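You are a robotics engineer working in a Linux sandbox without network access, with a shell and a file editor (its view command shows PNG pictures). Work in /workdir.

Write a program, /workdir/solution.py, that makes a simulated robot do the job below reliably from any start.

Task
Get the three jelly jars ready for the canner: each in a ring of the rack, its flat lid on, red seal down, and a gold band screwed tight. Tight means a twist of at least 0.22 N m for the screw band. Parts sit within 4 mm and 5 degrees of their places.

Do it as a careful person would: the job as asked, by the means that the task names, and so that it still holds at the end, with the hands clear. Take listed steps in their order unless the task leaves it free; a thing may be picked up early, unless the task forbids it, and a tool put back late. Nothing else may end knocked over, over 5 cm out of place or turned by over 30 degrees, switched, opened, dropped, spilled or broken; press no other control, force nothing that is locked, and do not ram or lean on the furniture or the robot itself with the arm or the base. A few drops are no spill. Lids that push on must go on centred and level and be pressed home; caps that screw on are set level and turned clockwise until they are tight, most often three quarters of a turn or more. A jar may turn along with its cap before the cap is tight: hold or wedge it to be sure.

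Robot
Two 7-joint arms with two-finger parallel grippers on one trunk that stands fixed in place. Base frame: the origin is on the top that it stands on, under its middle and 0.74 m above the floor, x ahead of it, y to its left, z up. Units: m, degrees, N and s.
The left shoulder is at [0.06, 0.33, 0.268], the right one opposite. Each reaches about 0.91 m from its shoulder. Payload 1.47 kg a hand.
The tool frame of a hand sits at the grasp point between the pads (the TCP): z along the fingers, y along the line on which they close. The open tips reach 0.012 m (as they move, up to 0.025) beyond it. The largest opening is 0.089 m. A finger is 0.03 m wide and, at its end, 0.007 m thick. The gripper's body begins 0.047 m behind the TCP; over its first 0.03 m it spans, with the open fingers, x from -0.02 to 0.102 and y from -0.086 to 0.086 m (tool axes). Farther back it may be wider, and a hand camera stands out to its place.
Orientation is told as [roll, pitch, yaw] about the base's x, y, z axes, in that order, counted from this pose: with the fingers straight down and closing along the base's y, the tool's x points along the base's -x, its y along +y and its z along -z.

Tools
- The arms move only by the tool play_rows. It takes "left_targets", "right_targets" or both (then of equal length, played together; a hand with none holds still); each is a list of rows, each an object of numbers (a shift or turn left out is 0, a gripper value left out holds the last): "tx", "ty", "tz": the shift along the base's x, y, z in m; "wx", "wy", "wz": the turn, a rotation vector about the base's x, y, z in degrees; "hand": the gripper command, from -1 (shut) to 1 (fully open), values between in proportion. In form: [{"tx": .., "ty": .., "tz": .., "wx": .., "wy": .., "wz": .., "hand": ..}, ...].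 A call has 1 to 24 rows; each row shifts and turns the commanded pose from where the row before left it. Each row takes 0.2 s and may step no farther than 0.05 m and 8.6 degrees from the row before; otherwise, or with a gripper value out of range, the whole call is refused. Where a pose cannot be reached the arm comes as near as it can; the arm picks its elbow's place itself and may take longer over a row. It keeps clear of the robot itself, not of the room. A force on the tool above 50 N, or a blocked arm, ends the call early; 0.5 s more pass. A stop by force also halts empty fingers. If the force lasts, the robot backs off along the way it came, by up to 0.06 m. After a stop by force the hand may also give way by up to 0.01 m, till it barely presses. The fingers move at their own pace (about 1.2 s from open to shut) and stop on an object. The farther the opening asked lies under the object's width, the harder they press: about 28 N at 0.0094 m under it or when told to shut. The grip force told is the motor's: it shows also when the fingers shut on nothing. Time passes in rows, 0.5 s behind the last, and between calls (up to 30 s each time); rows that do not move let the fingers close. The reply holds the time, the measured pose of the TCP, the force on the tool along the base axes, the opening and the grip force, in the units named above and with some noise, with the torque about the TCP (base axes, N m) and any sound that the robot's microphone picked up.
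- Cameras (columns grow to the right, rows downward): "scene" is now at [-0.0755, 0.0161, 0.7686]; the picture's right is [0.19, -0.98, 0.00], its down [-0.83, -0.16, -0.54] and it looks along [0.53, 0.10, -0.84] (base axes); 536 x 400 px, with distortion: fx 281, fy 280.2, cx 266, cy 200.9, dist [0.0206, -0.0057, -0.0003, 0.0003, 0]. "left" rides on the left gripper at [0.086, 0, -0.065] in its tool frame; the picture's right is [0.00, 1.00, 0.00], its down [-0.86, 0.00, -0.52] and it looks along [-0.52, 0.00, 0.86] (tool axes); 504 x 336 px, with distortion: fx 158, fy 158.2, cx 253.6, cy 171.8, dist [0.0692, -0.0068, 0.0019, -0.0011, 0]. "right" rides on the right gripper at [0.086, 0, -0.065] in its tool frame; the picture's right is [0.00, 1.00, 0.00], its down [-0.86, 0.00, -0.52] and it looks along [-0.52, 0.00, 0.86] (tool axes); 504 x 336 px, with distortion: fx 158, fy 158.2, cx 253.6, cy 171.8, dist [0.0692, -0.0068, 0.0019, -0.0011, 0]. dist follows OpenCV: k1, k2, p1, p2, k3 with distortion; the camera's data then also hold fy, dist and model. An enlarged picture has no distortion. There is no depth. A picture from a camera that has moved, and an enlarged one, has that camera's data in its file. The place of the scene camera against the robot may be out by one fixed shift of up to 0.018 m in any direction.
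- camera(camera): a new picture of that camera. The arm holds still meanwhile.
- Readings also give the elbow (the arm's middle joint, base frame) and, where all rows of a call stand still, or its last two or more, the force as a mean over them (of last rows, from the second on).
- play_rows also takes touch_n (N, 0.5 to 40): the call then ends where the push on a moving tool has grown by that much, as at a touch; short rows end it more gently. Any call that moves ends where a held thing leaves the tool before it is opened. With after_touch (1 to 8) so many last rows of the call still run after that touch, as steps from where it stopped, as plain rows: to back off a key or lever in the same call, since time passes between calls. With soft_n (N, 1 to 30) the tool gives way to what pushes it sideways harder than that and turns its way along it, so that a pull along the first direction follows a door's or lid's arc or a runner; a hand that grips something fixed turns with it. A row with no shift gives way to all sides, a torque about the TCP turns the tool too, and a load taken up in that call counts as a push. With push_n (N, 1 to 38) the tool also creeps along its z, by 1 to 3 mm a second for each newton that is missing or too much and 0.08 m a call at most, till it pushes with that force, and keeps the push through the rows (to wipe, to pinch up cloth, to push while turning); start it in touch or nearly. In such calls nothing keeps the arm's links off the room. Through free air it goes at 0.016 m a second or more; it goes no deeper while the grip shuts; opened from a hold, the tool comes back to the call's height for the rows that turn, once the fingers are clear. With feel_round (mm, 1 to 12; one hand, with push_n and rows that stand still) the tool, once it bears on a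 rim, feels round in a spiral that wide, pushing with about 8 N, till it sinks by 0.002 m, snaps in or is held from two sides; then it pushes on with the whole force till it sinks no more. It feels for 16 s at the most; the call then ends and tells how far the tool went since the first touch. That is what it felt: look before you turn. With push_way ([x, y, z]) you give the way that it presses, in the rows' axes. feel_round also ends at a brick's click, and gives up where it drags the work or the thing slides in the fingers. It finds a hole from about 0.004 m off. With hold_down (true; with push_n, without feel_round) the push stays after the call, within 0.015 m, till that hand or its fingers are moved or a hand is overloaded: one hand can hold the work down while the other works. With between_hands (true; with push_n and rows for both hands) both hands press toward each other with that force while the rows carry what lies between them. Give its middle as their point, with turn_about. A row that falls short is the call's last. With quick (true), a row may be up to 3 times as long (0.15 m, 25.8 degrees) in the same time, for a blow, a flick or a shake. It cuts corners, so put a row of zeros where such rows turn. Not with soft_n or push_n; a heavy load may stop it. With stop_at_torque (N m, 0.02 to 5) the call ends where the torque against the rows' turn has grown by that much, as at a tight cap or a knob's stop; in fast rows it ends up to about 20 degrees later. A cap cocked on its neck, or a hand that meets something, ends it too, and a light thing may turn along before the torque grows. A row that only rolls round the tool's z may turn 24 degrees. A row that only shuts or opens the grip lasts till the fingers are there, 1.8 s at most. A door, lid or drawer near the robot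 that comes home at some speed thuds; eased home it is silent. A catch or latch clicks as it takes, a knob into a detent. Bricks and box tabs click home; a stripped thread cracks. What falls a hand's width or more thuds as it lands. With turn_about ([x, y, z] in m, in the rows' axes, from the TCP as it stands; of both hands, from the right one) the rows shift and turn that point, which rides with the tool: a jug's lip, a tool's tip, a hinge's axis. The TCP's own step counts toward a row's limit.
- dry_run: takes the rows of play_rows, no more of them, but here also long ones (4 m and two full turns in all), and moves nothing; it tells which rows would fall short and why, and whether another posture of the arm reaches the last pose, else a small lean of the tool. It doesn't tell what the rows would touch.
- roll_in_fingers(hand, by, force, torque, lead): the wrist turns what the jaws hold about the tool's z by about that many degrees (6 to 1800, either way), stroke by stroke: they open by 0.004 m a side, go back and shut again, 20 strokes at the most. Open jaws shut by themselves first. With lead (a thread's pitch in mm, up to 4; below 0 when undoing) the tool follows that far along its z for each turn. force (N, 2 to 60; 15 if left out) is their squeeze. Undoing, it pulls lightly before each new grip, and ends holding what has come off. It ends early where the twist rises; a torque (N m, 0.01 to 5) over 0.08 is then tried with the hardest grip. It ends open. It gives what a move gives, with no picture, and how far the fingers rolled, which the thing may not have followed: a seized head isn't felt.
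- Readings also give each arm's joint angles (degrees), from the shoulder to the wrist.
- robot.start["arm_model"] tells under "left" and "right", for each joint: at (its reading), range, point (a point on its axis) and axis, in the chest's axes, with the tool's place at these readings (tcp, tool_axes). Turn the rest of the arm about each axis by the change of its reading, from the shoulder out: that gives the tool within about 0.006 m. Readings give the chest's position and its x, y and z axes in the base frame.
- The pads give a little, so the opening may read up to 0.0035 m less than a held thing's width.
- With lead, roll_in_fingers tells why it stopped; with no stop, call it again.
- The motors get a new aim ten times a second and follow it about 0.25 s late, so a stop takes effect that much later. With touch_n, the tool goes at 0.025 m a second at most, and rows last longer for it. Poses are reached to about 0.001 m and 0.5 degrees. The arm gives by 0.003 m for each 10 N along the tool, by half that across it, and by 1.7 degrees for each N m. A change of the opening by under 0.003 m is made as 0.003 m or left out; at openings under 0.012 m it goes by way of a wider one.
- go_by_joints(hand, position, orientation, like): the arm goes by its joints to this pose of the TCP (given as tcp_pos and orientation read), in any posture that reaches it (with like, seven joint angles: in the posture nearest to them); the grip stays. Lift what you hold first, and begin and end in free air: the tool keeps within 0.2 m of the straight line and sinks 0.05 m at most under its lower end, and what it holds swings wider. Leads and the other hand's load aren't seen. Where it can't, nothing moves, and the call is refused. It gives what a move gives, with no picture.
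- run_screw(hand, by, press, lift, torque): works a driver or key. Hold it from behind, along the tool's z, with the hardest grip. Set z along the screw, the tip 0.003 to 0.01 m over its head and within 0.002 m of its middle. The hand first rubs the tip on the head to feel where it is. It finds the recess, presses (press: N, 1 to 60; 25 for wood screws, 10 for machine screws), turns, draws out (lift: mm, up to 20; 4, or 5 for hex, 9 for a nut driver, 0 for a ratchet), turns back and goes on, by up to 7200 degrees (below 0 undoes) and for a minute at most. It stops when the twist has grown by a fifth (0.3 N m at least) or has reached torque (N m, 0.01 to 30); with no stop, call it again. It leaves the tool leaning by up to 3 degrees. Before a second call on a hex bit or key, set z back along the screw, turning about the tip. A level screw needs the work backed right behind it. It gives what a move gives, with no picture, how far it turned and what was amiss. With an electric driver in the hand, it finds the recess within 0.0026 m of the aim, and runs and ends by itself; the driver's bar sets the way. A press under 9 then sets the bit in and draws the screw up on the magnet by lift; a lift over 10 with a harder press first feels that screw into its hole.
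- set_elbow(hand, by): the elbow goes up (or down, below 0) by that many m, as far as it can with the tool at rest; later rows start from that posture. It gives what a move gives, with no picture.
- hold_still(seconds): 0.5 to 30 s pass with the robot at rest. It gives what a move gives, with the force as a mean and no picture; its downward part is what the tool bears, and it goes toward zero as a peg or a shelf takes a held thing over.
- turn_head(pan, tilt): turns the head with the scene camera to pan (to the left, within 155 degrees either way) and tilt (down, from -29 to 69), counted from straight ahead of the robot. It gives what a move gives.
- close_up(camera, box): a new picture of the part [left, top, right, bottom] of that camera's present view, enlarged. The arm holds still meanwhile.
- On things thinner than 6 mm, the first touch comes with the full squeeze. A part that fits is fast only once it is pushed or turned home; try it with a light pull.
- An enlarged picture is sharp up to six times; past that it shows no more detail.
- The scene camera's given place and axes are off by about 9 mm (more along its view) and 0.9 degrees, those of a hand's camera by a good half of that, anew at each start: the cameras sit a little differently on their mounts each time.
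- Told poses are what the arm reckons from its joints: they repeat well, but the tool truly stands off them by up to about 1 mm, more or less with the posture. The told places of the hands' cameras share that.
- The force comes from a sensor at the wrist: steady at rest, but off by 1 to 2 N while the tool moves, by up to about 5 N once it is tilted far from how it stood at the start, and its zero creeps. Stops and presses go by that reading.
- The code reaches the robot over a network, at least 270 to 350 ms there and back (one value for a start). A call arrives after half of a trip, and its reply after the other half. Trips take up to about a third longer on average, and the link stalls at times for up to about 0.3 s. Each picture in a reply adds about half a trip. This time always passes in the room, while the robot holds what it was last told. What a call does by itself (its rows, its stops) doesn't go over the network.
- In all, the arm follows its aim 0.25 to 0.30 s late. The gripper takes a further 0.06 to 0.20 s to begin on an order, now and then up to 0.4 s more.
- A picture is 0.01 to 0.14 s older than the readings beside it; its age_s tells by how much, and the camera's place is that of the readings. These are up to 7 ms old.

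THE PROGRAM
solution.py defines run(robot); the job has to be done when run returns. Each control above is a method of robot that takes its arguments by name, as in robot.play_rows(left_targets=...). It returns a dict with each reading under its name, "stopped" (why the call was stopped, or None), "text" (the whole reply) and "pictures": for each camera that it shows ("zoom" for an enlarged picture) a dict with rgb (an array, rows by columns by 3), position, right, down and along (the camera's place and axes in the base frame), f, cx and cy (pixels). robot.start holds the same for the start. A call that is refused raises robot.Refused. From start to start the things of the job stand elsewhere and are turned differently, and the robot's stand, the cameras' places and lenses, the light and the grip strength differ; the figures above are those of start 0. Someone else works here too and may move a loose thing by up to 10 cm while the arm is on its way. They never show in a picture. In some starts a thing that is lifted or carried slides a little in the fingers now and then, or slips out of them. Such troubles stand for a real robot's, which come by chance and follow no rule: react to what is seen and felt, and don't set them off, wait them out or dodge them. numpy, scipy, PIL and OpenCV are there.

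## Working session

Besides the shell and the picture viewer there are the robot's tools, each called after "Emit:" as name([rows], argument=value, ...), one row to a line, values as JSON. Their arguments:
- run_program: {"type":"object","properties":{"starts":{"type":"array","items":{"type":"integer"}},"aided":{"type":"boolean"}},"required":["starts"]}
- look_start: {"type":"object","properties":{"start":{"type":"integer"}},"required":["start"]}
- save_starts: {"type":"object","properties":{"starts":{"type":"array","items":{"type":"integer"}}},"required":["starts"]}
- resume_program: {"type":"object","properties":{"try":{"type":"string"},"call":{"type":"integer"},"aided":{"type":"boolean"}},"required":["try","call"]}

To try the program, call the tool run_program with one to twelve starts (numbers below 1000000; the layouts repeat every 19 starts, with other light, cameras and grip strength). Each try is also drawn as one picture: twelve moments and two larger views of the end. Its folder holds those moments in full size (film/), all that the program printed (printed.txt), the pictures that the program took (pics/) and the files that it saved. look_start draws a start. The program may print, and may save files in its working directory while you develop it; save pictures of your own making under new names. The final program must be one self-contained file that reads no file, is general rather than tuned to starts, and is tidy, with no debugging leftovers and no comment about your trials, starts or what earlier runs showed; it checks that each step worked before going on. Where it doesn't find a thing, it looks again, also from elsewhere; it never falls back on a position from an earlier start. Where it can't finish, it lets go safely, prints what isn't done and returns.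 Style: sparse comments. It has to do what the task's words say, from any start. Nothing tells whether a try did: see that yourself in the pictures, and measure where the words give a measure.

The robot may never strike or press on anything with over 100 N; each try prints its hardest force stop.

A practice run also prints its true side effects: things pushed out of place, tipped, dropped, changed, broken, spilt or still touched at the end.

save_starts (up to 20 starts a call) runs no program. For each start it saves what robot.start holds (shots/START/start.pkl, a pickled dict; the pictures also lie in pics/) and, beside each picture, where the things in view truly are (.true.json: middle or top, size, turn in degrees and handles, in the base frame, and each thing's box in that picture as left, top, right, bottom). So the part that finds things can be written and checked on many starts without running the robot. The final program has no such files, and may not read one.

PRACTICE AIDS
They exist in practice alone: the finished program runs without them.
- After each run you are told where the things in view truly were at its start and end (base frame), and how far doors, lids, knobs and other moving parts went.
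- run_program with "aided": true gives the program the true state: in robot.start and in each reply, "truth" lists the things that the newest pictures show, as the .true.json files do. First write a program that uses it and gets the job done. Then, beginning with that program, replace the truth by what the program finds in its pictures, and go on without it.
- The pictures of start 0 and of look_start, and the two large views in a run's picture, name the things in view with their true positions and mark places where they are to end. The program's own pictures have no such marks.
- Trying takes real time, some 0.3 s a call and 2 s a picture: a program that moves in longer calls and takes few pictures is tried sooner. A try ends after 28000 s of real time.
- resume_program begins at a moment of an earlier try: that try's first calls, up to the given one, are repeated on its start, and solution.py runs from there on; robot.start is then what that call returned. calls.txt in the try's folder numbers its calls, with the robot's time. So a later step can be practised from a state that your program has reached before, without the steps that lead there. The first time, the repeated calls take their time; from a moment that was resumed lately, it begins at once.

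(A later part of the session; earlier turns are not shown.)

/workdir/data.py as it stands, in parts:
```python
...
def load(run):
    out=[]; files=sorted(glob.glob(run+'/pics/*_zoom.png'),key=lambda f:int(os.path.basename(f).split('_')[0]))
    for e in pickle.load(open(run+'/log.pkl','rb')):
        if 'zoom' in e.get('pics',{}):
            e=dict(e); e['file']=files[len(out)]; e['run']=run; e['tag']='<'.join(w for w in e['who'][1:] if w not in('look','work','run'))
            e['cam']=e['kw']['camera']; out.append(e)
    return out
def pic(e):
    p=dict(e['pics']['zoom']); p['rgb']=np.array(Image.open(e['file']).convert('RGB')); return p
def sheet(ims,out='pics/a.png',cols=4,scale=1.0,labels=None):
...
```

```bash
cd /workdir && grep -n "#" runs/017_start9/trace.txt | grep -v "park" | cut -c1-330 | head -70
```

```text
28:   # get_bearings -> [[0.3997, 0.0246, 0.02] -59.9079 [0.43, 0.025] [0.327, 0.148] [0.0103, 0.0, 0.0024, -0.0036, -0.0028, -0.0084] [-0.0002, 0.0061, 0.0022, 0.0107, 0.0058, 0.0047] [0.0056, -0.0007, -0.0017, 0.0059, -0.008, -0.002]]
33:   # note_loose -> [<jar [525.0, -175.5, 0.0] lean[0.0, 0.0] m0.97> <jar [419.0, -289.5, 0.0] lean[0.0, 0.0] m0.97> <jar [308.5, -288.5, 0.0] lean[0.0, 0.0] m0.96> <lid [497.5, 179.0, 12.0] lean[0.0, 0.0] m0.99> <lid [497.5, 248.5, 12.0] lean[0.0, 0.0] m0.99> <lid [496.0, 317.5, 12.0] lean[0.0, 0.0] m0.99> <band [361.5, 215.5
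34:   # next_pair jar -> [seat1 <jar [525.0, -175.5, 0.0] lean[0.0, 0.0] m0.97>]
37:   # locate -> None
38:   # locate -> None
39:   # locate -> None
40:   # inspect right seat1 -> None
41:   # check right seat1 -> None
42:   # pose_for right -> <pose [525.0, -175.5, 56.0] yaw-150>
48:   # locate -> <jar [513.2, -172.9, 11.6] lean[-0.0, 0.0] m0.95>
49:   # pose_for right -> <pose [513.2, -172.9, 67.6] yaw-150>
53:   # locate -> <jar [513.5, -172.9, 12.3] lean[-0.0, 0.0] m0.89>
54:   # pose_for right -> <pose [513.5, -172.9, 68.3] yaw-150>
61:   # fetch right -> <jar [513.5, -172.9, 12.3] lean[-0.0, 0.0] m0.89>
62:   # pose_for right -> <pose [426.1, 70.6, 76.0] yaw-150>
68:   # in_hand right jar -> <jar [425.9, 71.0, 66.7] lean[0.1, 0.2] m0.67>
71:   # lower right -> 0.0005
76:   # deliver right jar -> None
81:   # locate -> None
82:   # locate -> None
83:   # locate -> <jar [427.2, 70.3, 19.7] lean[-0.0, -0.0] m0.94>
87:   # locate -> <jar [427.2, 70.3, 20.3] lean[-0.0, 0.0] m0.92>
88:   # inspect right seat1 -> <jar [427.2, 70.3, 20.3] lean[-0.0, 0.0] m0.92>
89:   # sits_right seat1 -> True
90:   # check right seat1 -> None
91:   # serve jar -> None
99:   # note_loose -> [<jar [419.0, -289.5, 0.0] lean[0.0, 0.0] m0.97> <jar [308.5, -288.5, 0.0] lean[0.0, 0.0] m0.95> <lid [497.5, 179.0, 12.0] lean[0.0, 0.0] m0.99> <lid [497.5, 248.5, 12.0] lean[0.0, 0.0] m0.99> <lid [496.0, 317.5, 12.0] lean[0.0, 0.0] m0.99> <band [361.5, 215.5, 12.0] lean[0.0, 0.0] m0.95> <band [445.5, 389.
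100:   # next_pair jar -> [seat2 <jar [308.5, -288.5, 0.0] lean[0.0, 0.0] m0.95>]
103:   # locate -> None
104:   # locate -> <lid [350.0, 24.8, 95.5] lean[-0.1, -0.3] m0.64>
105:   # locate -> None
108:   # locate -> None
109:   # inspect right seat2 -> None
110:   # check right seat2 -> None
111:   # pose_for right -> <pose [308.5, -288.5, 56.0] yaw-150>
118:   # locate -> <jar [300.2, -283.0, 12.0] lean[0.0, -0.0] m0.96>
119:   # pose_for right -> <pose [300.2, -283.0, 68.0] yaw-150>
123:   # locate -> <jar [300.5, -282.9, 12.3] lean[0.0, 0.0] m0.96>
124:   # pose_for right -> <pose [300.5, -282.9, 68.3] yaw-150>
129:   # fetch right -> <jar [300.5, -282.9, 12.3] lean[0.0, 0.0] m0.96>
130:   # pose_for right -> <pose [346.7, 24.6, 76.0] yaw-150>
134:   # in_hand right jar -> <jar [346.7, 25.1, 67.3] lean[0.3, -0.3] m0.58>
137:   # lower right -> 0.0009
142:   # deliver right jar -> None
147:   # locate -> None
148:   # locate -> None
149:   # locate -> <jar [347.4, 24.8, 19.7] lean[0.0, 0.0] m0.95>
153:   # locate -> <jar [347.4, 24.6, 20.7] lean[-0.0, 0.0] m0.81>
154:   # inspect right seat2 -> <jar [347.4, 24.6, 20.7] lean[-0.0, 0.0] m0.81>
155:   # sits_right seat2 -> True
156:   # check right seat2 -> None
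157:   # serve jar -> None
165:   # note_loose -> [<jar [419.0, -289.5, 0.0] lean[0.0, 0.0] m0.97> <lid [497.5, 179.0, 12.0] lean[0.0, 0.0] m0.99> <lid [497.5, 248.5, 12.0] lean[0.0, 0.0] m0.99> <lid [496.0, 317.5, 12.0] lean[0.0, 0.0] m0.99> <band [361.5, 215.5, 12.0] lean[0.0, 0.0] m0.96> <band [445.5, 389.5, 12.0] lean[0.0, 0.0] m0.92> <band [586.5, -7
166:   # next_pair jar -> [seat0 <jar [419.0, -289.5, 0.0] lean[0.0, 0.0] m0.97>]
169:   # locate -> None
170:   # locate -> None
171:   # locate -> None
172:   # inspect right seat0 -> None
173:   # check right seat0 -> None
174:   # pose_for right -> <pose [419.0, -289.5, 56.0] yaw-150>
180:   # locate -> <jar [408.1, -285.1, 11.8] lean[0.0, 0.0] m0.96>
181:   # pose_for right -> <pose [408.1, -285.1, 67.8] yaw-150>
185:   # locate -> <jar [408.5, -284.9, 12.4] lean[0.0, 0.0] m0.96>
186:   # pose_for right -> <pose [408.5, -284.9, 68.4] yaw-150>
191:   # fetch right -> <jar [408.5, -284.9, 12.4] lean[0.0, 0.0] m0.96>
192:   # pose_for right -> <pose [426.3, -21.2, 76.0] yaw-230>
198:   # in_hand right jar -> <jar [426.2, -21.3, 67.3] lean[0.2, -0.1] m0.00>
201:   # lower right -> 0.0002
206:   # deliver right jar -> None
211:   # locate -> None
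```

```bash
cd /workdir && grep -n "#" runs/017_start9/trace.txt | grep -v "park" | cut -c1-230 | sed -n 70,100p; cat > show.py <<'E'
import sys
from vis import *
r=sys.argv[1]; D=load(r); ims=[];lab=[]
a=[int(x) for x in sys.argv[2:]]
for e in D:
    if (a[0]<=e['n']<=a[1] if len(a)==2 else e['n'] in a): ims.append(pic(e)['rgb']); lab.append(f"{e['n']} {e['tag']}")
sheet(ims,cols=min(4,len(ims)),scale=0.9 if len(ims)>3 else 1.25,labels=lab)
E
grep close_up runs/017_start9/trace.txt | sed -n 36,50p
```

```text
211:   # locate -> None
212:   # locate -> None
213:   # locate -> <jar [426.8, -22.1, 19.6] lean[-0.0, -0.0] m0.95>
217:   # locate -> None
218:   # inspect right seat0 -> None
219:   # check right seat0 -> None
220:   # serve jar -> None
228:   # note_loose -> [<jar [443.0, -23.5, 0.0] lean[0.0, 0.0] m0.91> <lid [497.5, 179.0, 12.0] lean[0.0, 0.0] m0.99> <lid [497.5, 248.5, 12.0] lean[0.0, 0.0] m0.99> <lid [496.0, 317.5, 12.0] lean[0.0, 0.0] m0.99> <band [361.5, 2
229:   # next_pair jar -> [seat0 <jar [443.0, -23.5, 0.0] lean[0.0, 0.0] m0.91>]
232:   # locate -> None
233:   # locate -> None
234:   # locate -> <jar [426.7, -21.9, 19.6] lean[0.0, 0.0] m0.96>
238:   # locate -> None
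239:   # inspect right seat0 -> None
240:   # check right seat0 -> None
241:   # pose_for right -> <pose [443.0, -23.5, 56.0] yaw-190>
249:   # locate -> <jar [420.0, -21.1, 13.3] lean[-0.0, -0.0] m0.69>
250:   # pose_for right -> <pose [420.0, -21.1, 69.3] yaw-240>
254:   # locate -> None
255:   # fetch TROUBLE a jar is no longer where it was seen
256:   # serve TROUBLE a jar is no longer where it was seen
265:   # recover -> None
270:   # note_loose -> [<jar [443.0, -23.5, 0.0] lean[0.0, 0.0] m0.91> <lid [497.5, 179.0, 12.0] lean[0.0, 0.0] m0.99> <lid [497.5, 248.5, 12.0] lean[0.0, 0.0] m0.99> <lid [496.0, 317.5, 12.0] lean[0.0, 0.0] m0.99> <band [361.5, 2
271:   # next_pair jar -> [seat0 <jar [443.0, -23.5, 0.0] lean[0.0, 0.0] m0.91>]
274:   # locate -> None
275:   # locate -> None
276:   # locate -> <jar [426.7, -22.1, 19.5] lean[-0.0, 0.0] m0.95>
280:   # locate -> None
281:   # inspect right seat0 -> None
282:   # check right seat0 -> None
283:   # pose_for right -> <pose [443.0, -23.5, 56.0] yaw-190>
85 close_up look<fetch<serve 
87 close_up look<fetch<serve 
92 close_up look<in_hand<carry<deliver 
98 close_up look<inspect<check<serve 
100 close_up look<inspect<check<serve 
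103 close_up scene<survey<serve 
104 close_up scene<survey<serve 
105 close_up scene<survey<serve 
107 close_up look<inspect<check<serve 
109 close_up look<inspect<check<serve 
113 close_up look<fetch<serve 
115 close_up look<fetch<serve 
120 close_up scene<survey<serve 
121 close_up scene<survey<serve 
122 close_up scene<survey<serve 
```

```bash
cd /workdir && python3 show.py runs/017_start9 30 92 98 100 32 46 48 60 66 74 76 109
```

```text
(no output)
```

View /workdir/pics/a.png

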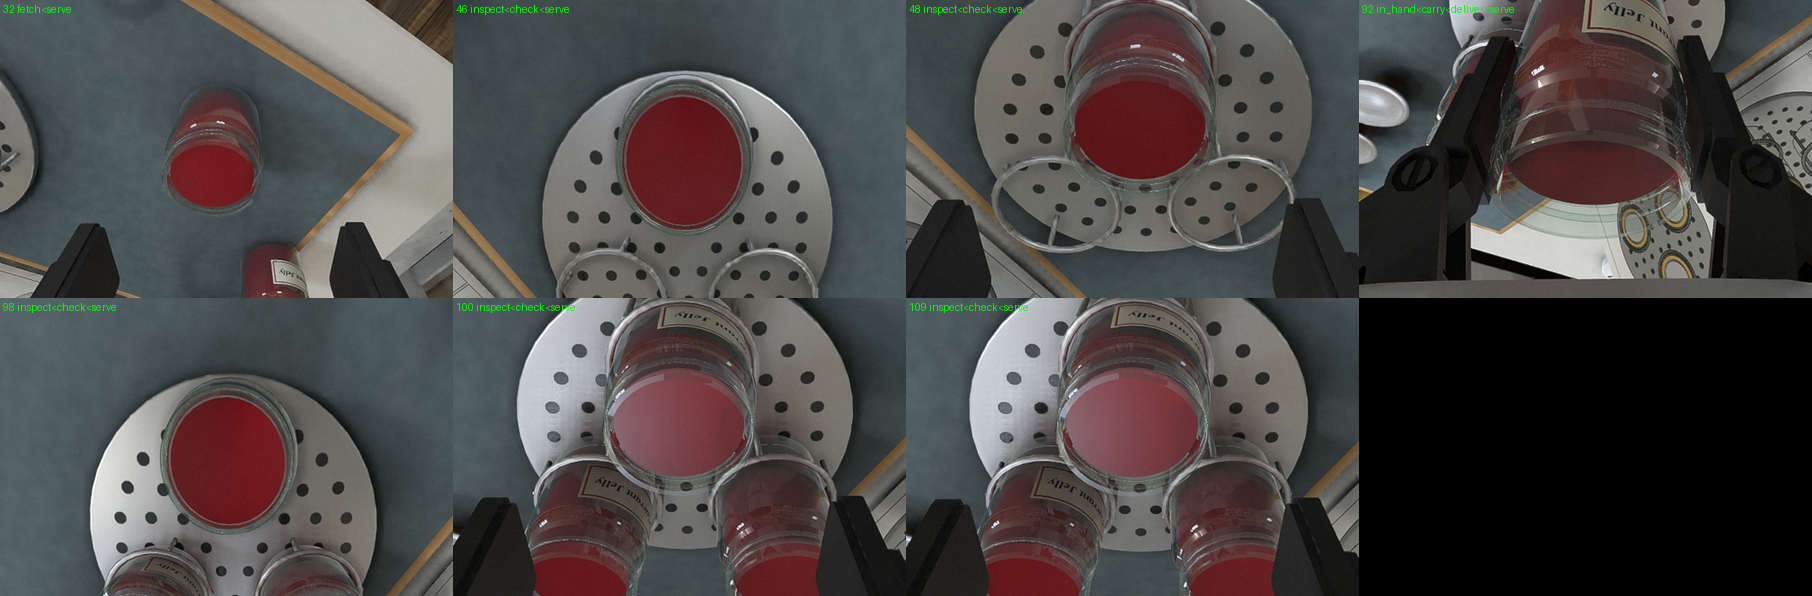

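```bash
cd /workdir && python3 - <<'E'
import pickle
L=pickle.load(open('runs/017_start0/log.pkl','rb')); last=None
for e in L:
    t=[t['centre'] for t in e['truth'] if t['name']=='canning rack']
    if t and t!=last: print(e['n'],e['who'],t); last=t
E
awk '/^3[0-9][0-9] |^4[0-9][0-9] /{p=1} p' runs/017_start0/trace.txt | grep -v "^ *#" | grep -A1 "tighten" | cut -c1-260 | sed -n 1,75p
```

```text
1 ['swing', 'park', 'find_rack', 'get_bearings'] [[0.4, 0.025, 0.03]]
227 ['move', 'run_down', 'serve'] [[0.401, 0.025, 0.03]]
270 ['move', 'run_down', 'serve'] [[0.401, 0.024, 0.03]]
324 ['move', 'run_down', 'serve'] [[0.402, 0.024, 0.03]]
343 go_by_joints swing<park<tighten  t647.7 l [0.3799, 0.4005, 0.2602] [-0.1, 0.2, 90.1] F[0.5, -0.4, 0.2] T[0.05, 0.08, 0.01] w0.072 g0.1 q[42, -43, -43, 137, -28, 78, -76]  
344 go_by_joints swing<close_in<tighten  t651.3 l [0.4314, 0.13, 0.1904] [-0.6, -54.9, -89.5] F[0.1, 0.1, 0.7] T[0.07, 0.03, -0.03] w0.072 g0.1 q[42, -8, -36, 143, 64, 59, 53]  
345 play_rows move<reach<close_in<tighten {} t653.7 l [0.4303, 0.1264, 0.1038] [0.4, -55.3, -90.5] F[0.6, 0.5, 0.5] T[0.0, 0.07, -0.09] w0.0748 g0.0 q[41, 9, -35, 143, 78, 62, 35]  
346 play_rows move<close_in<tighten {'touch_n': 4} t657.0 l [0.4302, 0.0847, 0.0744] [0.2, -54.7, -89.9] F[0.3, -0.1, 0.8] T[0.09, 0.05, -0.05] w0.0748 g0.0 q[43, 15, -30, 141, 88, 59, 32]  
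        jar [0.43, 0.07, 0.06] y121.0 t0 | lid [0.43, 0.07, 0.1] y-39.0 t0 | band [0.43, 0.07, 0.096] y151.0 t0
347 play_rows grip<tighten {} t659.3 l [0.4302, 0.0848, 0.0745] [0.2, -54.8, -89.8] F[0.2, 0.1, 0.8] T[0.05, 0.05, -0.04] w0.0576 g27.3 q[43, 15, -30, 141, 88, 59, 32]  
        jar [0.43, 0.07, 0.06] y121.0 t0 | lid [0.43, 0.07, 0.1] y-39.0 t0 | band [0.43, 0.07, 0.096] y151.0 t0
348 go_by_joints swing<close_in<tighten  t661.7 r [0.4378, 0.0329, 0.1897] [-0.2, 29.8, -79.8] F[0.0, -0.1, -0.1] T[-0.01, -0.01, -0.03] w0.0752 g0.0 q[48, 6, -13, 122, 41, 46, -92]  
349 play_rows move<reach<close_in<tighten {} t663.4 r [0.4363, 0.0352, 0.1549] [0.3, 30.3, -80.0] F[0.2, -0.1, -0.1] T[-0.01, 0.02, -0.01] w0.0704 g0.0 q[47, 9, -12, 124, 46, 42, -97]  
350 play_rows move<close_in<tighten {'touch_n': 4} t666.7 r [0.4328, 0.0595, 0.1115] [0.2, 30.0, -80.0] F[0.4, -0.1, -0.1] T[0.0, 0.04, 0.0] w0.0704 g0.2 q[45, 16, -5, 123, 50, 36, -100]  
        jar [0.43, 0.07, 0.06] y121.0 t0 | lid [0.43, 0.07, 0.1] y-39.0 t0 | band [0.43, 0.07, 0.096] y151.0 t0
351 play_rows grip<tighten {} t668.9 r [0.4325, 0.0595, 0.1114] [-0.1, 30.0, -80.0] F[-2.0, -1.1, 0.9] T[-0.01, 0.02, 0.0] w0.058 g27.4 q[44, 16, -5, 123, 50, 36, -100]  
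        jar [0.43, 0.07, 0.06] y121.0 t0 | lid [0.431, 0.07, 0.1] y-39.0 t0 | band [0.43, 0.07, 0.096] y151.0 t0
352 play_rows move<tighten {} t670.4 r [0.4322, 0.0596, 0.1114] [-0.2, 29.9, -81.3] F[-2.1, -1.1, 0.9] T[-0.04, 0.09, 0.17] w0.058 g26.8 q[45, 15, -5, 123, 50, 36, -99]  
        jar [0.43, 0.07, 0.06] y121.0 t0 | lid [0.43, 0.07, 0.1] y-39.0 t0 | band [0.43, 0.07, 0.096] y151.0 t0
353 play_rows move<tighten {} t672.0 r [0.432, 0.0596, 0.1113] [-0.4, 29.9, -82.9] F[-1.8, -0.9, 0.5] T[-0.04, 0.08, 0.17] w0.058 g25.7 q[45, 15, -5, 124, 50, 35, -97]  
        jar [0.43, 0.07, 0.06] y121.0 t0 | lid [0.43, 0.07, 0.1] y-39.0 t0 | band [0.43, 0.07, 0.096] y151.0 t0
354 play_rows move<tighten {} t673.5 r [0.4314, 0.0592, 0.1113] [-0.3, 29.8, -84.2] F[-2.4, -1.5, 1.3] T[-0.11, 0.24, 0.26] w0.0576 g25.9 q[45, 15, -5, 124, 51, 34, -96]  
        jar [0.43, 0.07, 0.06] y120.0 t0 | lid [0.43, 0.07, 0.1] y-39.0 t0 | band [0.43, 0.07, 0.096] y150.0 t0
355 play_rows move<tighten {} t674.9 r [0.4311, 0.0591, 0.1113] [-0.2, 29.8, -85.7] F[-2.3, -1.7, 1.3] T[-0.07, 0.18, 0.38] w0.0576 g25.4 q[46, 14, -5, 125, 51, 33, -95]  
        jar [0.43, 0.071, 0.06] y120.0 t0 | lid [0.43, 0.07, 0.1] y-40.0 t0 | band [0.43, 0.071, 0.096] y149.0 t0
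356 play_rows grip<tighten {} t676.4 r [0.4319, 0.0599, 0.1117] [-0.2, 29.8, -86.2] F[0.4, 0.1, -0.2] T[-0.03, 0.04, 0.01] w0.07 g0.0 q[46, 14, -5, 125, 51, 32, -95]  
        jar [0.43, 0.07, 0.06] y121.0 t0 | lid [0.43, 0.069, 0.1] y-39.0 t0 | band [0.43, 0.07, 0.096] y150.0 t0
357 play_rows grip<back_off<tighten {} t677.7 r [0.4319, 0.0599, 0.1117] [-0.2, 29.8, -86.2] F[0.3, 0.1, -0.2] T[-0.04, 0.03, 0.01] w0.074 g0.0 q[46, 14, -5, 125, 51, 32, -95]  
        jar [0.43, 0.07, 0.06] y121.0 t0 | lid [0.43, 0.07, 0.1] y-39.0 t0 | band [0.43, 0.07, 0.096] y150.0 t0
358 play_rows move<back_off<tighten {} t679.6 r [0.4335, 0.0299, 0.1634] [-0.3, 29.8, -86.2] F[0.3, 0.2, -0.2] T[-0.04, 0.04, 0.0] w0.074 g0.1 q[44, 6, -7, 127, 44, 38, -90]  
359 play_rows grip<back_off<tighten {} t681.1 l [0.4302, 0.0848, 0.0744] [0.2, -54.7, -89.8] F[0.4, 0.3, 0.9] T[0.08, 0.06, -0.07] w0.0744 g0.0 q[43, 15, -30, 141, 88, 59, 32]  
        jar [0.43, 0.07, 0.06] y121.0 t0 | lid [0.43, 0.07, 0.1] y-39.0 t0 | band [0.43, 0.07, 0.096] y150.0 t0
360 play_rows move<back_off<tighten {} t683.0 l [0.4301, 0.1338, 0.1102] [0.2, -54.7, -89.8] F[0.3, 0.1, 0.7] T[0.06, 0.05, -0.06] w0.0744 g0.0 q[39, 7, -35, 143, 76, 61, 37]  
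361 play_rows move<reach<swing<park {} t684.6 r [0.434, 0.03, 0.1901] [-0.3, 29.8, -86.2] F[0.3, 0.3, -0.1] T[-0.06, 0.04, 0.01] w0.0736 g0.0 q[44, 3, -8, 126, 40, 41, -86]  
362 go_by_joints swing<park<tighten  t687.0 r [0.3802, -0.4003, 0.2598] [0.1, 0.2, -89.8] F[0.3, 0.6, -0.1] T[-0.1, 0.04, -0.04] w0.074 g0.0 q[43, -43, -43, 137, -28, 78, -75]  
363 play_rows move<reach<swing<park {} t688.8 l [0.4302, 0.1337, 0.1899] [0.2, -54.7, -89.8] F[0.2, 0.3, 0.6] T[0.03, 0.04, -0.05] w0.0744 g0.1 q[39, -8, -34, 143, 64, 58, 53]  
364 go_by_joints swing<park<tighten  t692.4 l [0.38, 0.4004, 0.2599] [-0.1, 0.2, 90.0] F[-0.1, 0.2, 0.0] T[-0.04, -0.01, 0.01] w0.0744 g0.0 q[43, -43, -43, 137, -28, 78, -76]  
365 go_by_joints swing<close_in<tighten  t696.4 r [0.325, -0.0295, 0.1899] [-0.4, -55.1, 65.4] F[0.6, 0.2, -0.3] T[-0.05, 0.01, 0.06] w0.074 g0.1 q[45, -26, 5, 160, 121, 16, 50]  
366 play_rows move<reach<close_in<tighten {} t698.6 r [0.327, -0.0244, 0.104] [0.3, -54.8, 64.7] F[0.3, -0.1, -0.2] T[-0.05, 0.01, 0.05] w0.074 g0.1 q[35, -8, 9, 159, 143, 30, 23]  
367 play_rows move<close_in<tighten {'touch_n': 4} t701.9 r [0.3435, 0.0114, 0.0753] [-0.3, -55.0, 65.2] F[0.3, 0.1, -0.3] T[-0.06, -0.01, 0.02] w0.074 g0.0 q[35, 4, 10, 152, 151, 32, 13]  
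        jar [0.351, 0.025, 0.06] y128.0 t0 | lid [0.351, 0.024, 0.1] y87.0 t0 | band [0.351, 0.025, 0.096] y-44.0 t0
368 play_rows grip<tighten {} t704.1 r [0.3434, 0.0114, 0.0754] [-0.3, -55.0, 65.2] F[0.2, 0.0, -0.2] T[-0.04, -0.01, 0.01] w0.0572 g27.9 q[35, 4, 10, 152, 151, 32, 13]  
        jar [0.35, 0.025, 0.06] y128.0 t0 | lid [0.35, 0.025, 0.1] y87.0 t0 | band [0.35, 0.025, 0.096] y-44.0 t0
369 go_by_joints swing<close_in<tighten  t706.6 l [0.3595, 0.0619, 0.1898] [-0.2, 29.8, 74.8] F[0.3, 0.3, 0.4] T[-0.02, 0.05, -0.05] w0.0744 g0.1 q[45, -15, -15, 144, 34, 48, -98]  
370 play_rows move<reach<close_in<tighten {} t708.4 l [0.3595, 0.0601, 0.1547] [0.2, 30.1, 75.1] F[0.2, -0.2, 0.6] T[0.06, 0.03, -0.03] w0.0704 g0.1 q[46, -11, -16, 146, 40, 44, -103]  
371 play_rows move<close_in<tighten {'touch_n': 4} t711.6 l [0.3534, 0.0355, 0.1114] [0.2, 30.1, 75.1] F[0.1, 0.5, 0.3] T[-0.05, 0.02, -0.01] w0.0704 g0.1 q[49, -3, -14, 145, 50, 37, -110]  
        jar [0.35, 0.025, 0.06] y128.0 t0 | lid [0.35, 0.025, 0.1] y87.0 t0 | band [0.35, 0.025, 0.096] y-44.0 t0
372 play_rows grip<tighten {} t713.9 l [0.3533, 0.0357, 0.1115] [0.3, 30.1, 75.1] F[0.0, 0.9, 1.1] T[-0.01, 0.03, -0.07] w0.058 g27.5 q[49, -3, -14, 145, 50, 37, -110]  
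        jar [0.35, 0.025, 0.06] y128.0 t0 | lid [0.351, 0.025, 0.1] y87.0 t0 | band [0.35, 0.025, 0.096] y-44.0 t0
373 play_rows move<tighten {} t715.4 l [0.3539, 0.0354, 0.1115] [0.3, 30.1, 74.0] F[-0.3, 1.3, 0.6] T[-0.02, 0.04, 0.21] w0.058 g27.4 q[49, -2, -14, 145, 49, 38, -111]  
        jar [0.351, 0.025, 0.06] y128.0 t0 | lid [0.351, 0.024, 0.1] y87.0 t0 | band [0.351, 0.025, 0.096] y-45.0 t0
374 play_rows move<tighten {} t716.9 l [0.3543, 0.0355, 0.1115] [0.3, 30.1, 72.9] F[-0.2, 1.0, 1.0] T[-0.02, 0.05, 0.31] w0.058 g26.4 q[49, -2, -14, 144, 49, 39, -111]  
        jar [0.351, 0.025, 0.06] y128.0 t0 | lid [0.351, 0.025, 0.1] y87.0 t0 | band [0.351, 0.025, 0.096] y-46.0 t0
375 play_rows grip<tighten {} t718.4 l [0.3544, 0.035, 0.1116] [0.2, 30.1, 72.0] F[0.2, 0.0, 0.7] T[0.03, 0.02, -0.03] w0.0704 g0.0 q[49, -2, -14, 144, 48, 39, -112]  
        jar [0.35, 0.026, 0.06] y128.0 t0 | lid [0.35, 0.025, 0.1] y87.0 t0 | band [0.35, 0.026, 0.096] y-46.0 t0
376 play_rows grip<back_off<tighten {} t720.0 l [0.3543, 0.035, 0.1116] [0.3, 30.1, 72.0] F[0.0, 0.1, 0.9] T[0.03, -0.01, -0.02] w0.0744 g0.0 q[49, -2, -14, 144, 48, 39, -112]  
        jar [0.35, 0.026, 0.06] y128.0 t0 | lid [0.35, 0.025, 0.1] y87.0 t0 | band [0.35, 0.026, 0.096] y-46.0 t0
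377 play_rows move<back_off<tighten {} t722.0 l [0.3636, 0.064, 0.1633] [0.1, 30.1, 72.0] F[0.1, -0.1, 0.3] T[0.02, 0.01, -0.03] w0.0744 g0.0 q[45, -11, -16, 144, 38, 47, -105]  
378 play_rows grip<back_off<tighten {} t723.4 r [0.3436, 0.0118, 0.0754] [-0.3, -55.0, 65.2] F[0.4, 0.1, -0.2] T[-0.07, 0.01, 0.03] w0.074 g0.1 q[35, 4, 10, 151, 151, 32, 13]  
        jar [0.35, 0.026, 0.06] y128.0 t0 | lid [0.351, 0.025, 0.1] y87.0 t0 | band [0.35, 0.026, 0.096] y-46.0 t0
379 play_rows move<back_off<tighten {} t725.6 r [0.323, -0.0328, 0.1095] [-0.3, -55.0, 65.2] F[0.5, 0.2, -0.2] T[-0.07, 0.02, 0.04] w0.074 g0.0 q[35, -11, 9, 161, 141, 29, 24]  
380 play_rows move<reach<swing<park {} t727.1 l [0.3632, 0.0635, 0.1905] [0.0, 30.1, 72.0] F[0.2, 0.5, 0.4] T[-0.05, 0.02, -0.02] w0.0744 g0.1 q[44, -14, -15, 142, 34, 51, -101]  
381 go_by_joints swing<park<tighten  t729.4 l [0.3801, 0.4011, 0.26] [0.0, 0.5, 89.9] F[0.1, -0.2, 0.1] T[0.02, 0.02, 0.01] w0.0744 g0.0 q[43, -43, -44, 137, -28, 78, -76]  
382 play_rows move<reach<swing<park {} t731.5 r [0.3234, -0.0326, 0.1902] [-0.3, -55.0, 65.2] F[0.2, 0.0, -0.3] T[-0.05, -0.01, 0.01] w0.074 g0.1 q[44, -28, 6, 161, 120, 17, 52]  
383 go_by_joints swing<park<tighten  t736.3 r [0.3798, -0.3996, 0.2594] [-0.1, 0.0, -90.1] F[0.3, 0.4, 0.1] T[-0.08, 0.03, -0.03] w0.074 g0.1 q[43, -43, -43, 137, -28, 78, -75]  
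384 go_by_joints swing<close_in<tighten  t740.7 r [0.4298, -0.0812, 0.1905] [-0.2, -54.9, 89.9] F[0.3, 0.0, -0.1] T[-0.05, 0.01, 0.03] w0.074 g0.1 q[46, -6, -31, 142, 70, 54, 54]  
385 play_rows move<reach<close_in<tighten {} t743.0 r [0.4286, -0.077, 0.1036] [0.1, -54.9, 90.0] F[0.3, 0.1, 0.0] T[-0.08, 0.01, 0.03] w0.074 g0.0 q[44, 9, -30, 141, 84, 57, 37]  
386 play_rows move<close_in<tighten {'touch_n': 4} t746.3 r [0.4298, -0.0347, 0.0754] [0.1, -55.0, 90.0] F[0.3, 0.0, 0.2] T[-0.09, 0.02, 0.04] w0.074 g0.2 q[46, 16, -26, 138, 93, 56, 34]  
        lid [0.431, -0.022, 0.1] y27.0 t0 | jar [0.43, -0.022, 0.06] y-47.0 t0 | band [0.43, -0.022, 0.096] y163.0 t0
387 play_rows grip<tighten {} t748.5 r [0.4297, -0.0346, 0.0757] [0.1, -55.4, 90.0] F[0.3, 0.0, 0.2] T[-0.05, 0.02, 0.03] w0.0576 g27.7 q[46, 17, -26, 138, 94, 56, 34]  
        lid [0.43, -0.021, 0.1] y28.0 t0 | jar [0.43, -0.022, 0.06] y-47.0 t0 | band [0.43, -0.022, 0.096] y164.0 t0
388 go_by_joints swing<close_in<tighten  t750.9 l [0.4232, 0.016, 0.19] [0.1, 29.8, 99.9] F[-0.1, 0.5, 0.5] T[-0.05, 0.01, -0.01] w0.0744 g0.1 q[46, -6, -10, 138, 39, 32, -75]  
389 play_rows move<reach<close_in<tighten {} t752.6 l [0.4224, 0.0142, 0.1547] [0.0, 30.1, 100.1] F[0.1, 0.2, 0.3] T[-0.02, 0.04, -0.02] w0.0704 g0.1 q[47, -2, -10, 139, 47, 28, -82]  
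390 play_rows move<close_in<tighten {'touch_n': 4} t756.0 l [0.4277, -0.0112, 0.1116] [0.0, 30.1, 100.1] F[0.1, 0.1, 0.4] T[0.0, 0.03, -0.01] w0.0704 g0.0 q[48, 7, -7, 136, 58, 23, -90]  
        lid [0.43, -0.021, 0.1] y28.0 t0 | jar [0.43, -0.022, 0.06] y-47.0 t0 | band [0.43, -0.022, 0.096] y164.0 t0
391 play_rows grip<tighten {} t758.2 l [0.4279, -0.0109, 0.1118] [0.0, 30.1, 100.1] F[0.1, 0.8, 0.8] T[-0.05, 0.06, -0.1] w0.0584 g26.9 q[48, 7, -8, 136, 58, 23, -90]  
        lid [0.43, -0.021, 0.1] y28.0 t0 | jar [0.43, -0.022, 0.06] y-47.0 t0 | band [0.43, -0.022, 0.096] y164.0 t0
392 play_rows move<tighten {} t759.7 l [0.4282, -0.0109, 0.1118] [0.0, 30.1, 99.1] F[0.5, 0.0, 0.7] T[-0.04, 0.01, 0.27] w0.0584 g27.2 q[48, 8, -8, 135, 57, 24, -91]  
        lid [0.43, -0.021, 0.1] y27.0 t0 | jar [0.43, -0.022, 0.06] y-47.0 t0 | band [0.43, -0.022, 0.096] y163.0 t0
```

```bash
cd /workdir && grep -A1 "run_down" runs/017_start0/trace.txt | grep -v "^--" | cut -c1-250 | sed -n 1,48p
```

```text
211 go_by_joints swing<run_down<serve  t370.0 l [0.4285, -0.0202, 0.1654] [-0.1, -0.1, -74.8] F[0.1, -0.2, 0.3] T[0.02, 0.01, 0.0] w0.0724 g0.1 q[58, 11, -15, 114, 4, 55, 146]  
        lid [0.428, -0.02, 0.1] y96.0 t0 | jar [0.428, -0.02, 0.06] y21.0 t0 | band [0.428, -0.02, 0.101] y-36.0 t0
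212 play_rows move<reach<run_down<serve {} t371.5 l [0.4288, -0.0202, 0.1495] [0.0, 0.3, -75.4] F[0.0, -0.2, 0.0] T[0.02, 0.0, 0.0] w0.0724 g0.0 q[58, 13, -15, 115, 4, 53, 145]  
        lid [0.428, -0.02, 0.1] y96.0 t0 | jar [0.428, -0.02, 0.06] y21.0 t0 | band [0.428, -0.02, 0.101] y-36.0 t0
213 close_up look<run_down<serve 
   # locate -> <band [428.5, -20.5, 92.8] lean[-0.1, -0.1] m0.80>
214 play_rows move<run_down<serve {'touch_n': 4} t374.9 l [0.4287, -0.0206, 0.1167] [0.0, -0.2, -74.9] F[-0.1, 0.0, 0.2] T[-0.01, -0.03, 0.0] w0.0724 g0.1 q[54, 15, -11, 117, 4, 48, 146]  
        lid [0.428, -0.02, 0.1] y96.0 t0 | jar [0.428, -0.02, 0.06] y21.0 t0 | band [0.428, -0.02, 0.101] y-36.0 t0
215 play_rows grip<run_down<serve {} t377.1 l [0.4283, -0.0208, 0.1169] [0.0, -0.3, -74.9] F[-0.5, 0.1, 0.4] T[-0.01, -0.04, 0.0] w0.058 g27.3 q[54, 15, -11, 117, 4, 47, 146]  
        lid [0.428, -0.02, 0.1] y95.0 t0 | jar [0.428, -0.02, 0.06] y21.0 t0 | band [0.428, -0.02, 0.101] y-37.0 t0
216 play_rows move<run_down<serve {'push_n': 7} t379.6 l [0.4279, -0.0215, 0.1161] [0.0, 0.1, -161.4] F[-4.1, 2.0, 6.5] T[0.06, 0.06, 0.04] w0.058 g27.6 q[43, 15, 0, 117, 0, 48, 62]  
        lid [0.428, -0.02, 0.1] y95.0 t0 | jar [0.428, -0.021, 0.06] y21.0 t0 | band [0.428, -0.021, 0.1] y-123.0 t0
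217 play_rows move<run_down<serve {'push_n': 7} t382.1 l [0.4283, -0.0216, 0.1149] [0.1, 0.0, 112.0] F[-2.9, 2.0, 7.5] T[0.04, 0.11, 0.03] w0.058 g27.3 q[32, 16, 12, 117, -4, 48, -21]  
        lid [0.428, -0.021, 0.1] y95.0 t0 | jar [0.428, -0.021, 0.06] y21.0 t0 | band [0.428, -0.022, 0.099] y150.0 t0
218 play_rows move<run_down<serve {'push_n': 7} t384.6 l [0.4292, -0.0213, 0.1139] [0.0, 0.2, 25.0] F[-2.3, 0.5, 7.3] T[0.08, 0.08, 0.03] w0.058 g26.9 q[20, 17, 24, 117, -9, 48, -105]  
        lid [0.428, -0.021, 0.1] y95.0 t0 | jar [0.428, -0.021, 0.06] y21.0 t0 | band [0.428, -0.021, 0.098] y63.0 t0
219 play_rows grip<let_go<run_down<serve {} t386.5 l [0.4291, -0.0212, 0.1139] [0.0, 0.2, 25.0] F[0.0, 0.0, 0.6] T[0.0, -0.01, 0.0] w0.072 g0.1 q[20, 17, 24, 117, -9, 48, -105]  
        lid [0.428, -0.021, 0.1] y95.0 t0 | jar [0.428, -0.021, 0.06] y21.0 t0 | band [0.428, -0.021, 0.098] y63.0 t0
220 play_rows move<reach<let_go<run_down {} t388.2 l [0.4283, -0.021, 0.1559] [0.0, 0.1, 25.0] F[0.0, -0.1, 0.0] T[0.01, -0.01, 0.0] w0.072 g0.1 q[20, 13, 25, 114, -7, 54, -107]  
        lid [0.428, -0.021, 0.1] y95.0 t0 | jar [0.428, -0.021, 0.06] y21.0 t0 | band [0.428, -0.021, 0.098] y63.0 t0
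221 play_rows move<reach<swing<run_down {} t389.8 l [0.4281, -0.0208, 0.1655] [0.0, 0.1, 25.1] F[-0.2, -0.2, -0.2] T[0.02, -0.04, 0.0] w0.072 g0.0 q[20, 12, 26, 114, -6, 55, -107]  
        lid [0.428, -0.021, 0.1] y95.0 t0 | jar [0.428, -0.021, 0.06] y21.0 t0 | band [0.428, -0.021, 0.098] y63.0 t0
222 go_by_joints swing<run_down<serve  t395.8 l [0.4286, -0.0207, 0.1652] [0.0, 0.2, -75.2] F[-0.3, 0.1, 0.4] T[-0.02, -0.05, 0.0] w0.072 g0.0 q[54, 11, -10, 114, 2, 55, 147]  
        lid [0.428, -0.021, 0.1] y95.0 t0 | jar [0.428, -0.021, 0.06] y21.0 t0 | band [0.428, -0.021, 0.098] y63.0 t0
223 play_rows move<reach<run_down<serve {} t397.4 l [0.4287, -0.0204, 0.1498] [0.0, -0.4, -74.7] F[0.0, -0.1, 0.1] T[0.0, -0.01, 0.0] w0.072 g0.1 q[53, 12, -10, 116, 3, 52, 147]  
        lid [0.428, -0.021, 0.1] y95.0 t0 | jar [0.428, -0.021, 0.06] y21.0 t0 | band [0.428, -0.021, 0.098] y63.0 t0
224 close_up look<run_down<serve 
   # locate -> <band [428.8, -21.4, 90.0] lean[0.1, 0.1] m0.85>
225 play_rows move<run_down<serve {'touch_n': 4} t401.0 l [0.4291, -0.0211, 0.1134] [0.1, 0.1, -75.2] F[-0.2, -0.2, 0.2] T[0.01, -0.03, 0.0] w0.072 g0.0 q[53, 16, -10, 117, 4, 47, 146]  
        lid [0.428, -0.021, 0.1] y95.0 t0 | jar [0.428, -0.021, 0.06] y21.0 t0 | band [0.428, -0.021, 0.098] y63.0 t0
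226 play_rows grip<run_down<serve {} t403.2 l [0.4288, -0.0212, 0.1135] [0.2, 0.1, -75.2] F[-0.4, -0.1, 0.4] T[0.0, -0.04, 0.0] w0.0584 g27.2 q[53, 16, -10, 117, 3, 47, 146]  
        lid [0.429, -0.021, 0.1] y95.0 t0 | jar [0.428, -0.021, 0.06] y21.0 t0 | band [0.429, -0.021, 0.098] y63.0 t0
227 play_rows move<run_down<serve {'push_n': 7} t405.7 l [0.4291, -0.0216, 0.1127] [0.2, 0.2, -161.8] F[-2.6, 2.0, 6.9] T[0.0, 0.02, 0.03] w0.0584 g27.7 q[42, 16, 2, 117, -1, 47, 62]  
        lid [0.429, -0.021, 0.1] y86.0 t0 | jar [0.429, -0.021, 0.06] y11.0 t0 | band [0.429, -0.021, 0.097] y-24.0 t0
228 play_rows move<run_down<serve {'push_n': 7} t408.2 l [0.4287, -0.022, 0.1116] [-0.2, 0.0, 111.5] F[-1.9, 0.4, 5.6] T[-0.11, 0.24, 0.02] w0.0584 g27.1 q[31, 16, 14, 117, -6, 47, -21]  
        lid [0.429, -0.021, 0.1] y85.0 t0 | jar [0.429, -0.021, 0.06] y11.0 t0 | band [0.429, -0.021, 0.097] y-110.0 t0
229 play_rows move<run_down<serve {'push_n': 7} t410.7 l [0.4288, -0.0218, 0.1112] [-0.2, -0.1, 25.0] F[-3.1, 2.5, 8.3] T[0.11, 0.1, 0.05] w0.0584 g27.5 q[18, 18, 26, 117, -10, 47, -104]  
        lid [0.429, -0.021, 0.1] y27.0 t0 | jar [0.429, -0.021, 0.06] y-47.0 t0 | band [0.429, -0.021, 0.096] y163.0 t0
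230 play_rows grip<let_go<run_down<serve {} t412.6 l [0.4287, -0.0217, 0.1112] [-0.2, -0.1, 25.1] F[0.4, 0.0, 0.2] T[-0.01, 0.05, 0.0] w0.0724 g0.1 q[18, 18, 26, 117, -10, 47, -104]  
        lid [0.429, -0.021, 0.1] y27.0 t0 | jar [0.429, -0.021, 0.06] y-47.0 t0 | band [0.429, -0.021, 0.096] y164.0 t0
231 play_rows move<reach<let_go<run_down {} t414.4 l [0.4285, -0.0203, 0.1561] [-0.2, -0.1, 25.1] F[0.4, -0.1, 0.1] T[0.0, 0.05, 0.0] w0.0724 g0.1 q[17, 13, 28, 115, -8, 54, -106]  
        lid [0.429, -0.021, 0.1] y27.0 t0 | jar [0.429, -0.021, 0.06] y-47.0 t0 | band [0.429, -0.021, 0.096] y164.0 t0
232 play_rows move<reach<swing<run_down {} t415.8 l [0.4288, -0.0212, 0.1653] [-0.2, -0.1, 25.1] F[0.1, -0.5, 0.2] T[0.06, 0.01, -0.01] w0.0724 g0.1 q[17, 12, 28, 114, -7, 55, -106]  
        lid [0.429, -0.021, 0.1] y27.0 t0 | jar [0.429, -0.021, 0.06] y-47.0 t0 | band [0.429, -0.021, 0.096] y164.0 t0
233 go_by_joints swing<run_down<serve  t421.9 l [0.4292, -0.0215, 0.1652] [-0.2, 0.2, -74.9] F[-0.2, -0.2, 0.1] T[0.01, -0.03, 0.0] w0.0724 g0.0 q[52, 12, -9, 113, 2, 55, 147]  
        lid [0.429, -0.021, 0.1] y27.0 t0 | jar [0.429, -0.021, 0.06] y-47.0 t0 | band [0.429, -0.021, 0.096] y164.0 t0
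234 play_rows move<reach<run_down<serve {} t423.4 l [0.4289, -0.0212, 0.1504] [0.3, -0.3, -75.0] F[0.2, -0.1, 0.2] T[0.01, 0.03, 0.0] w0.0724 g0.1 q[52, 12, -8, 116, 2, 52, 147]  
        lid [0.429, -0.021, 0.1] y27.0 t0 | jar [0.429, -0.021, 0.06] y-47.0 t0 | band [0.429, -0.021, 0.096] y164.0 t0
```

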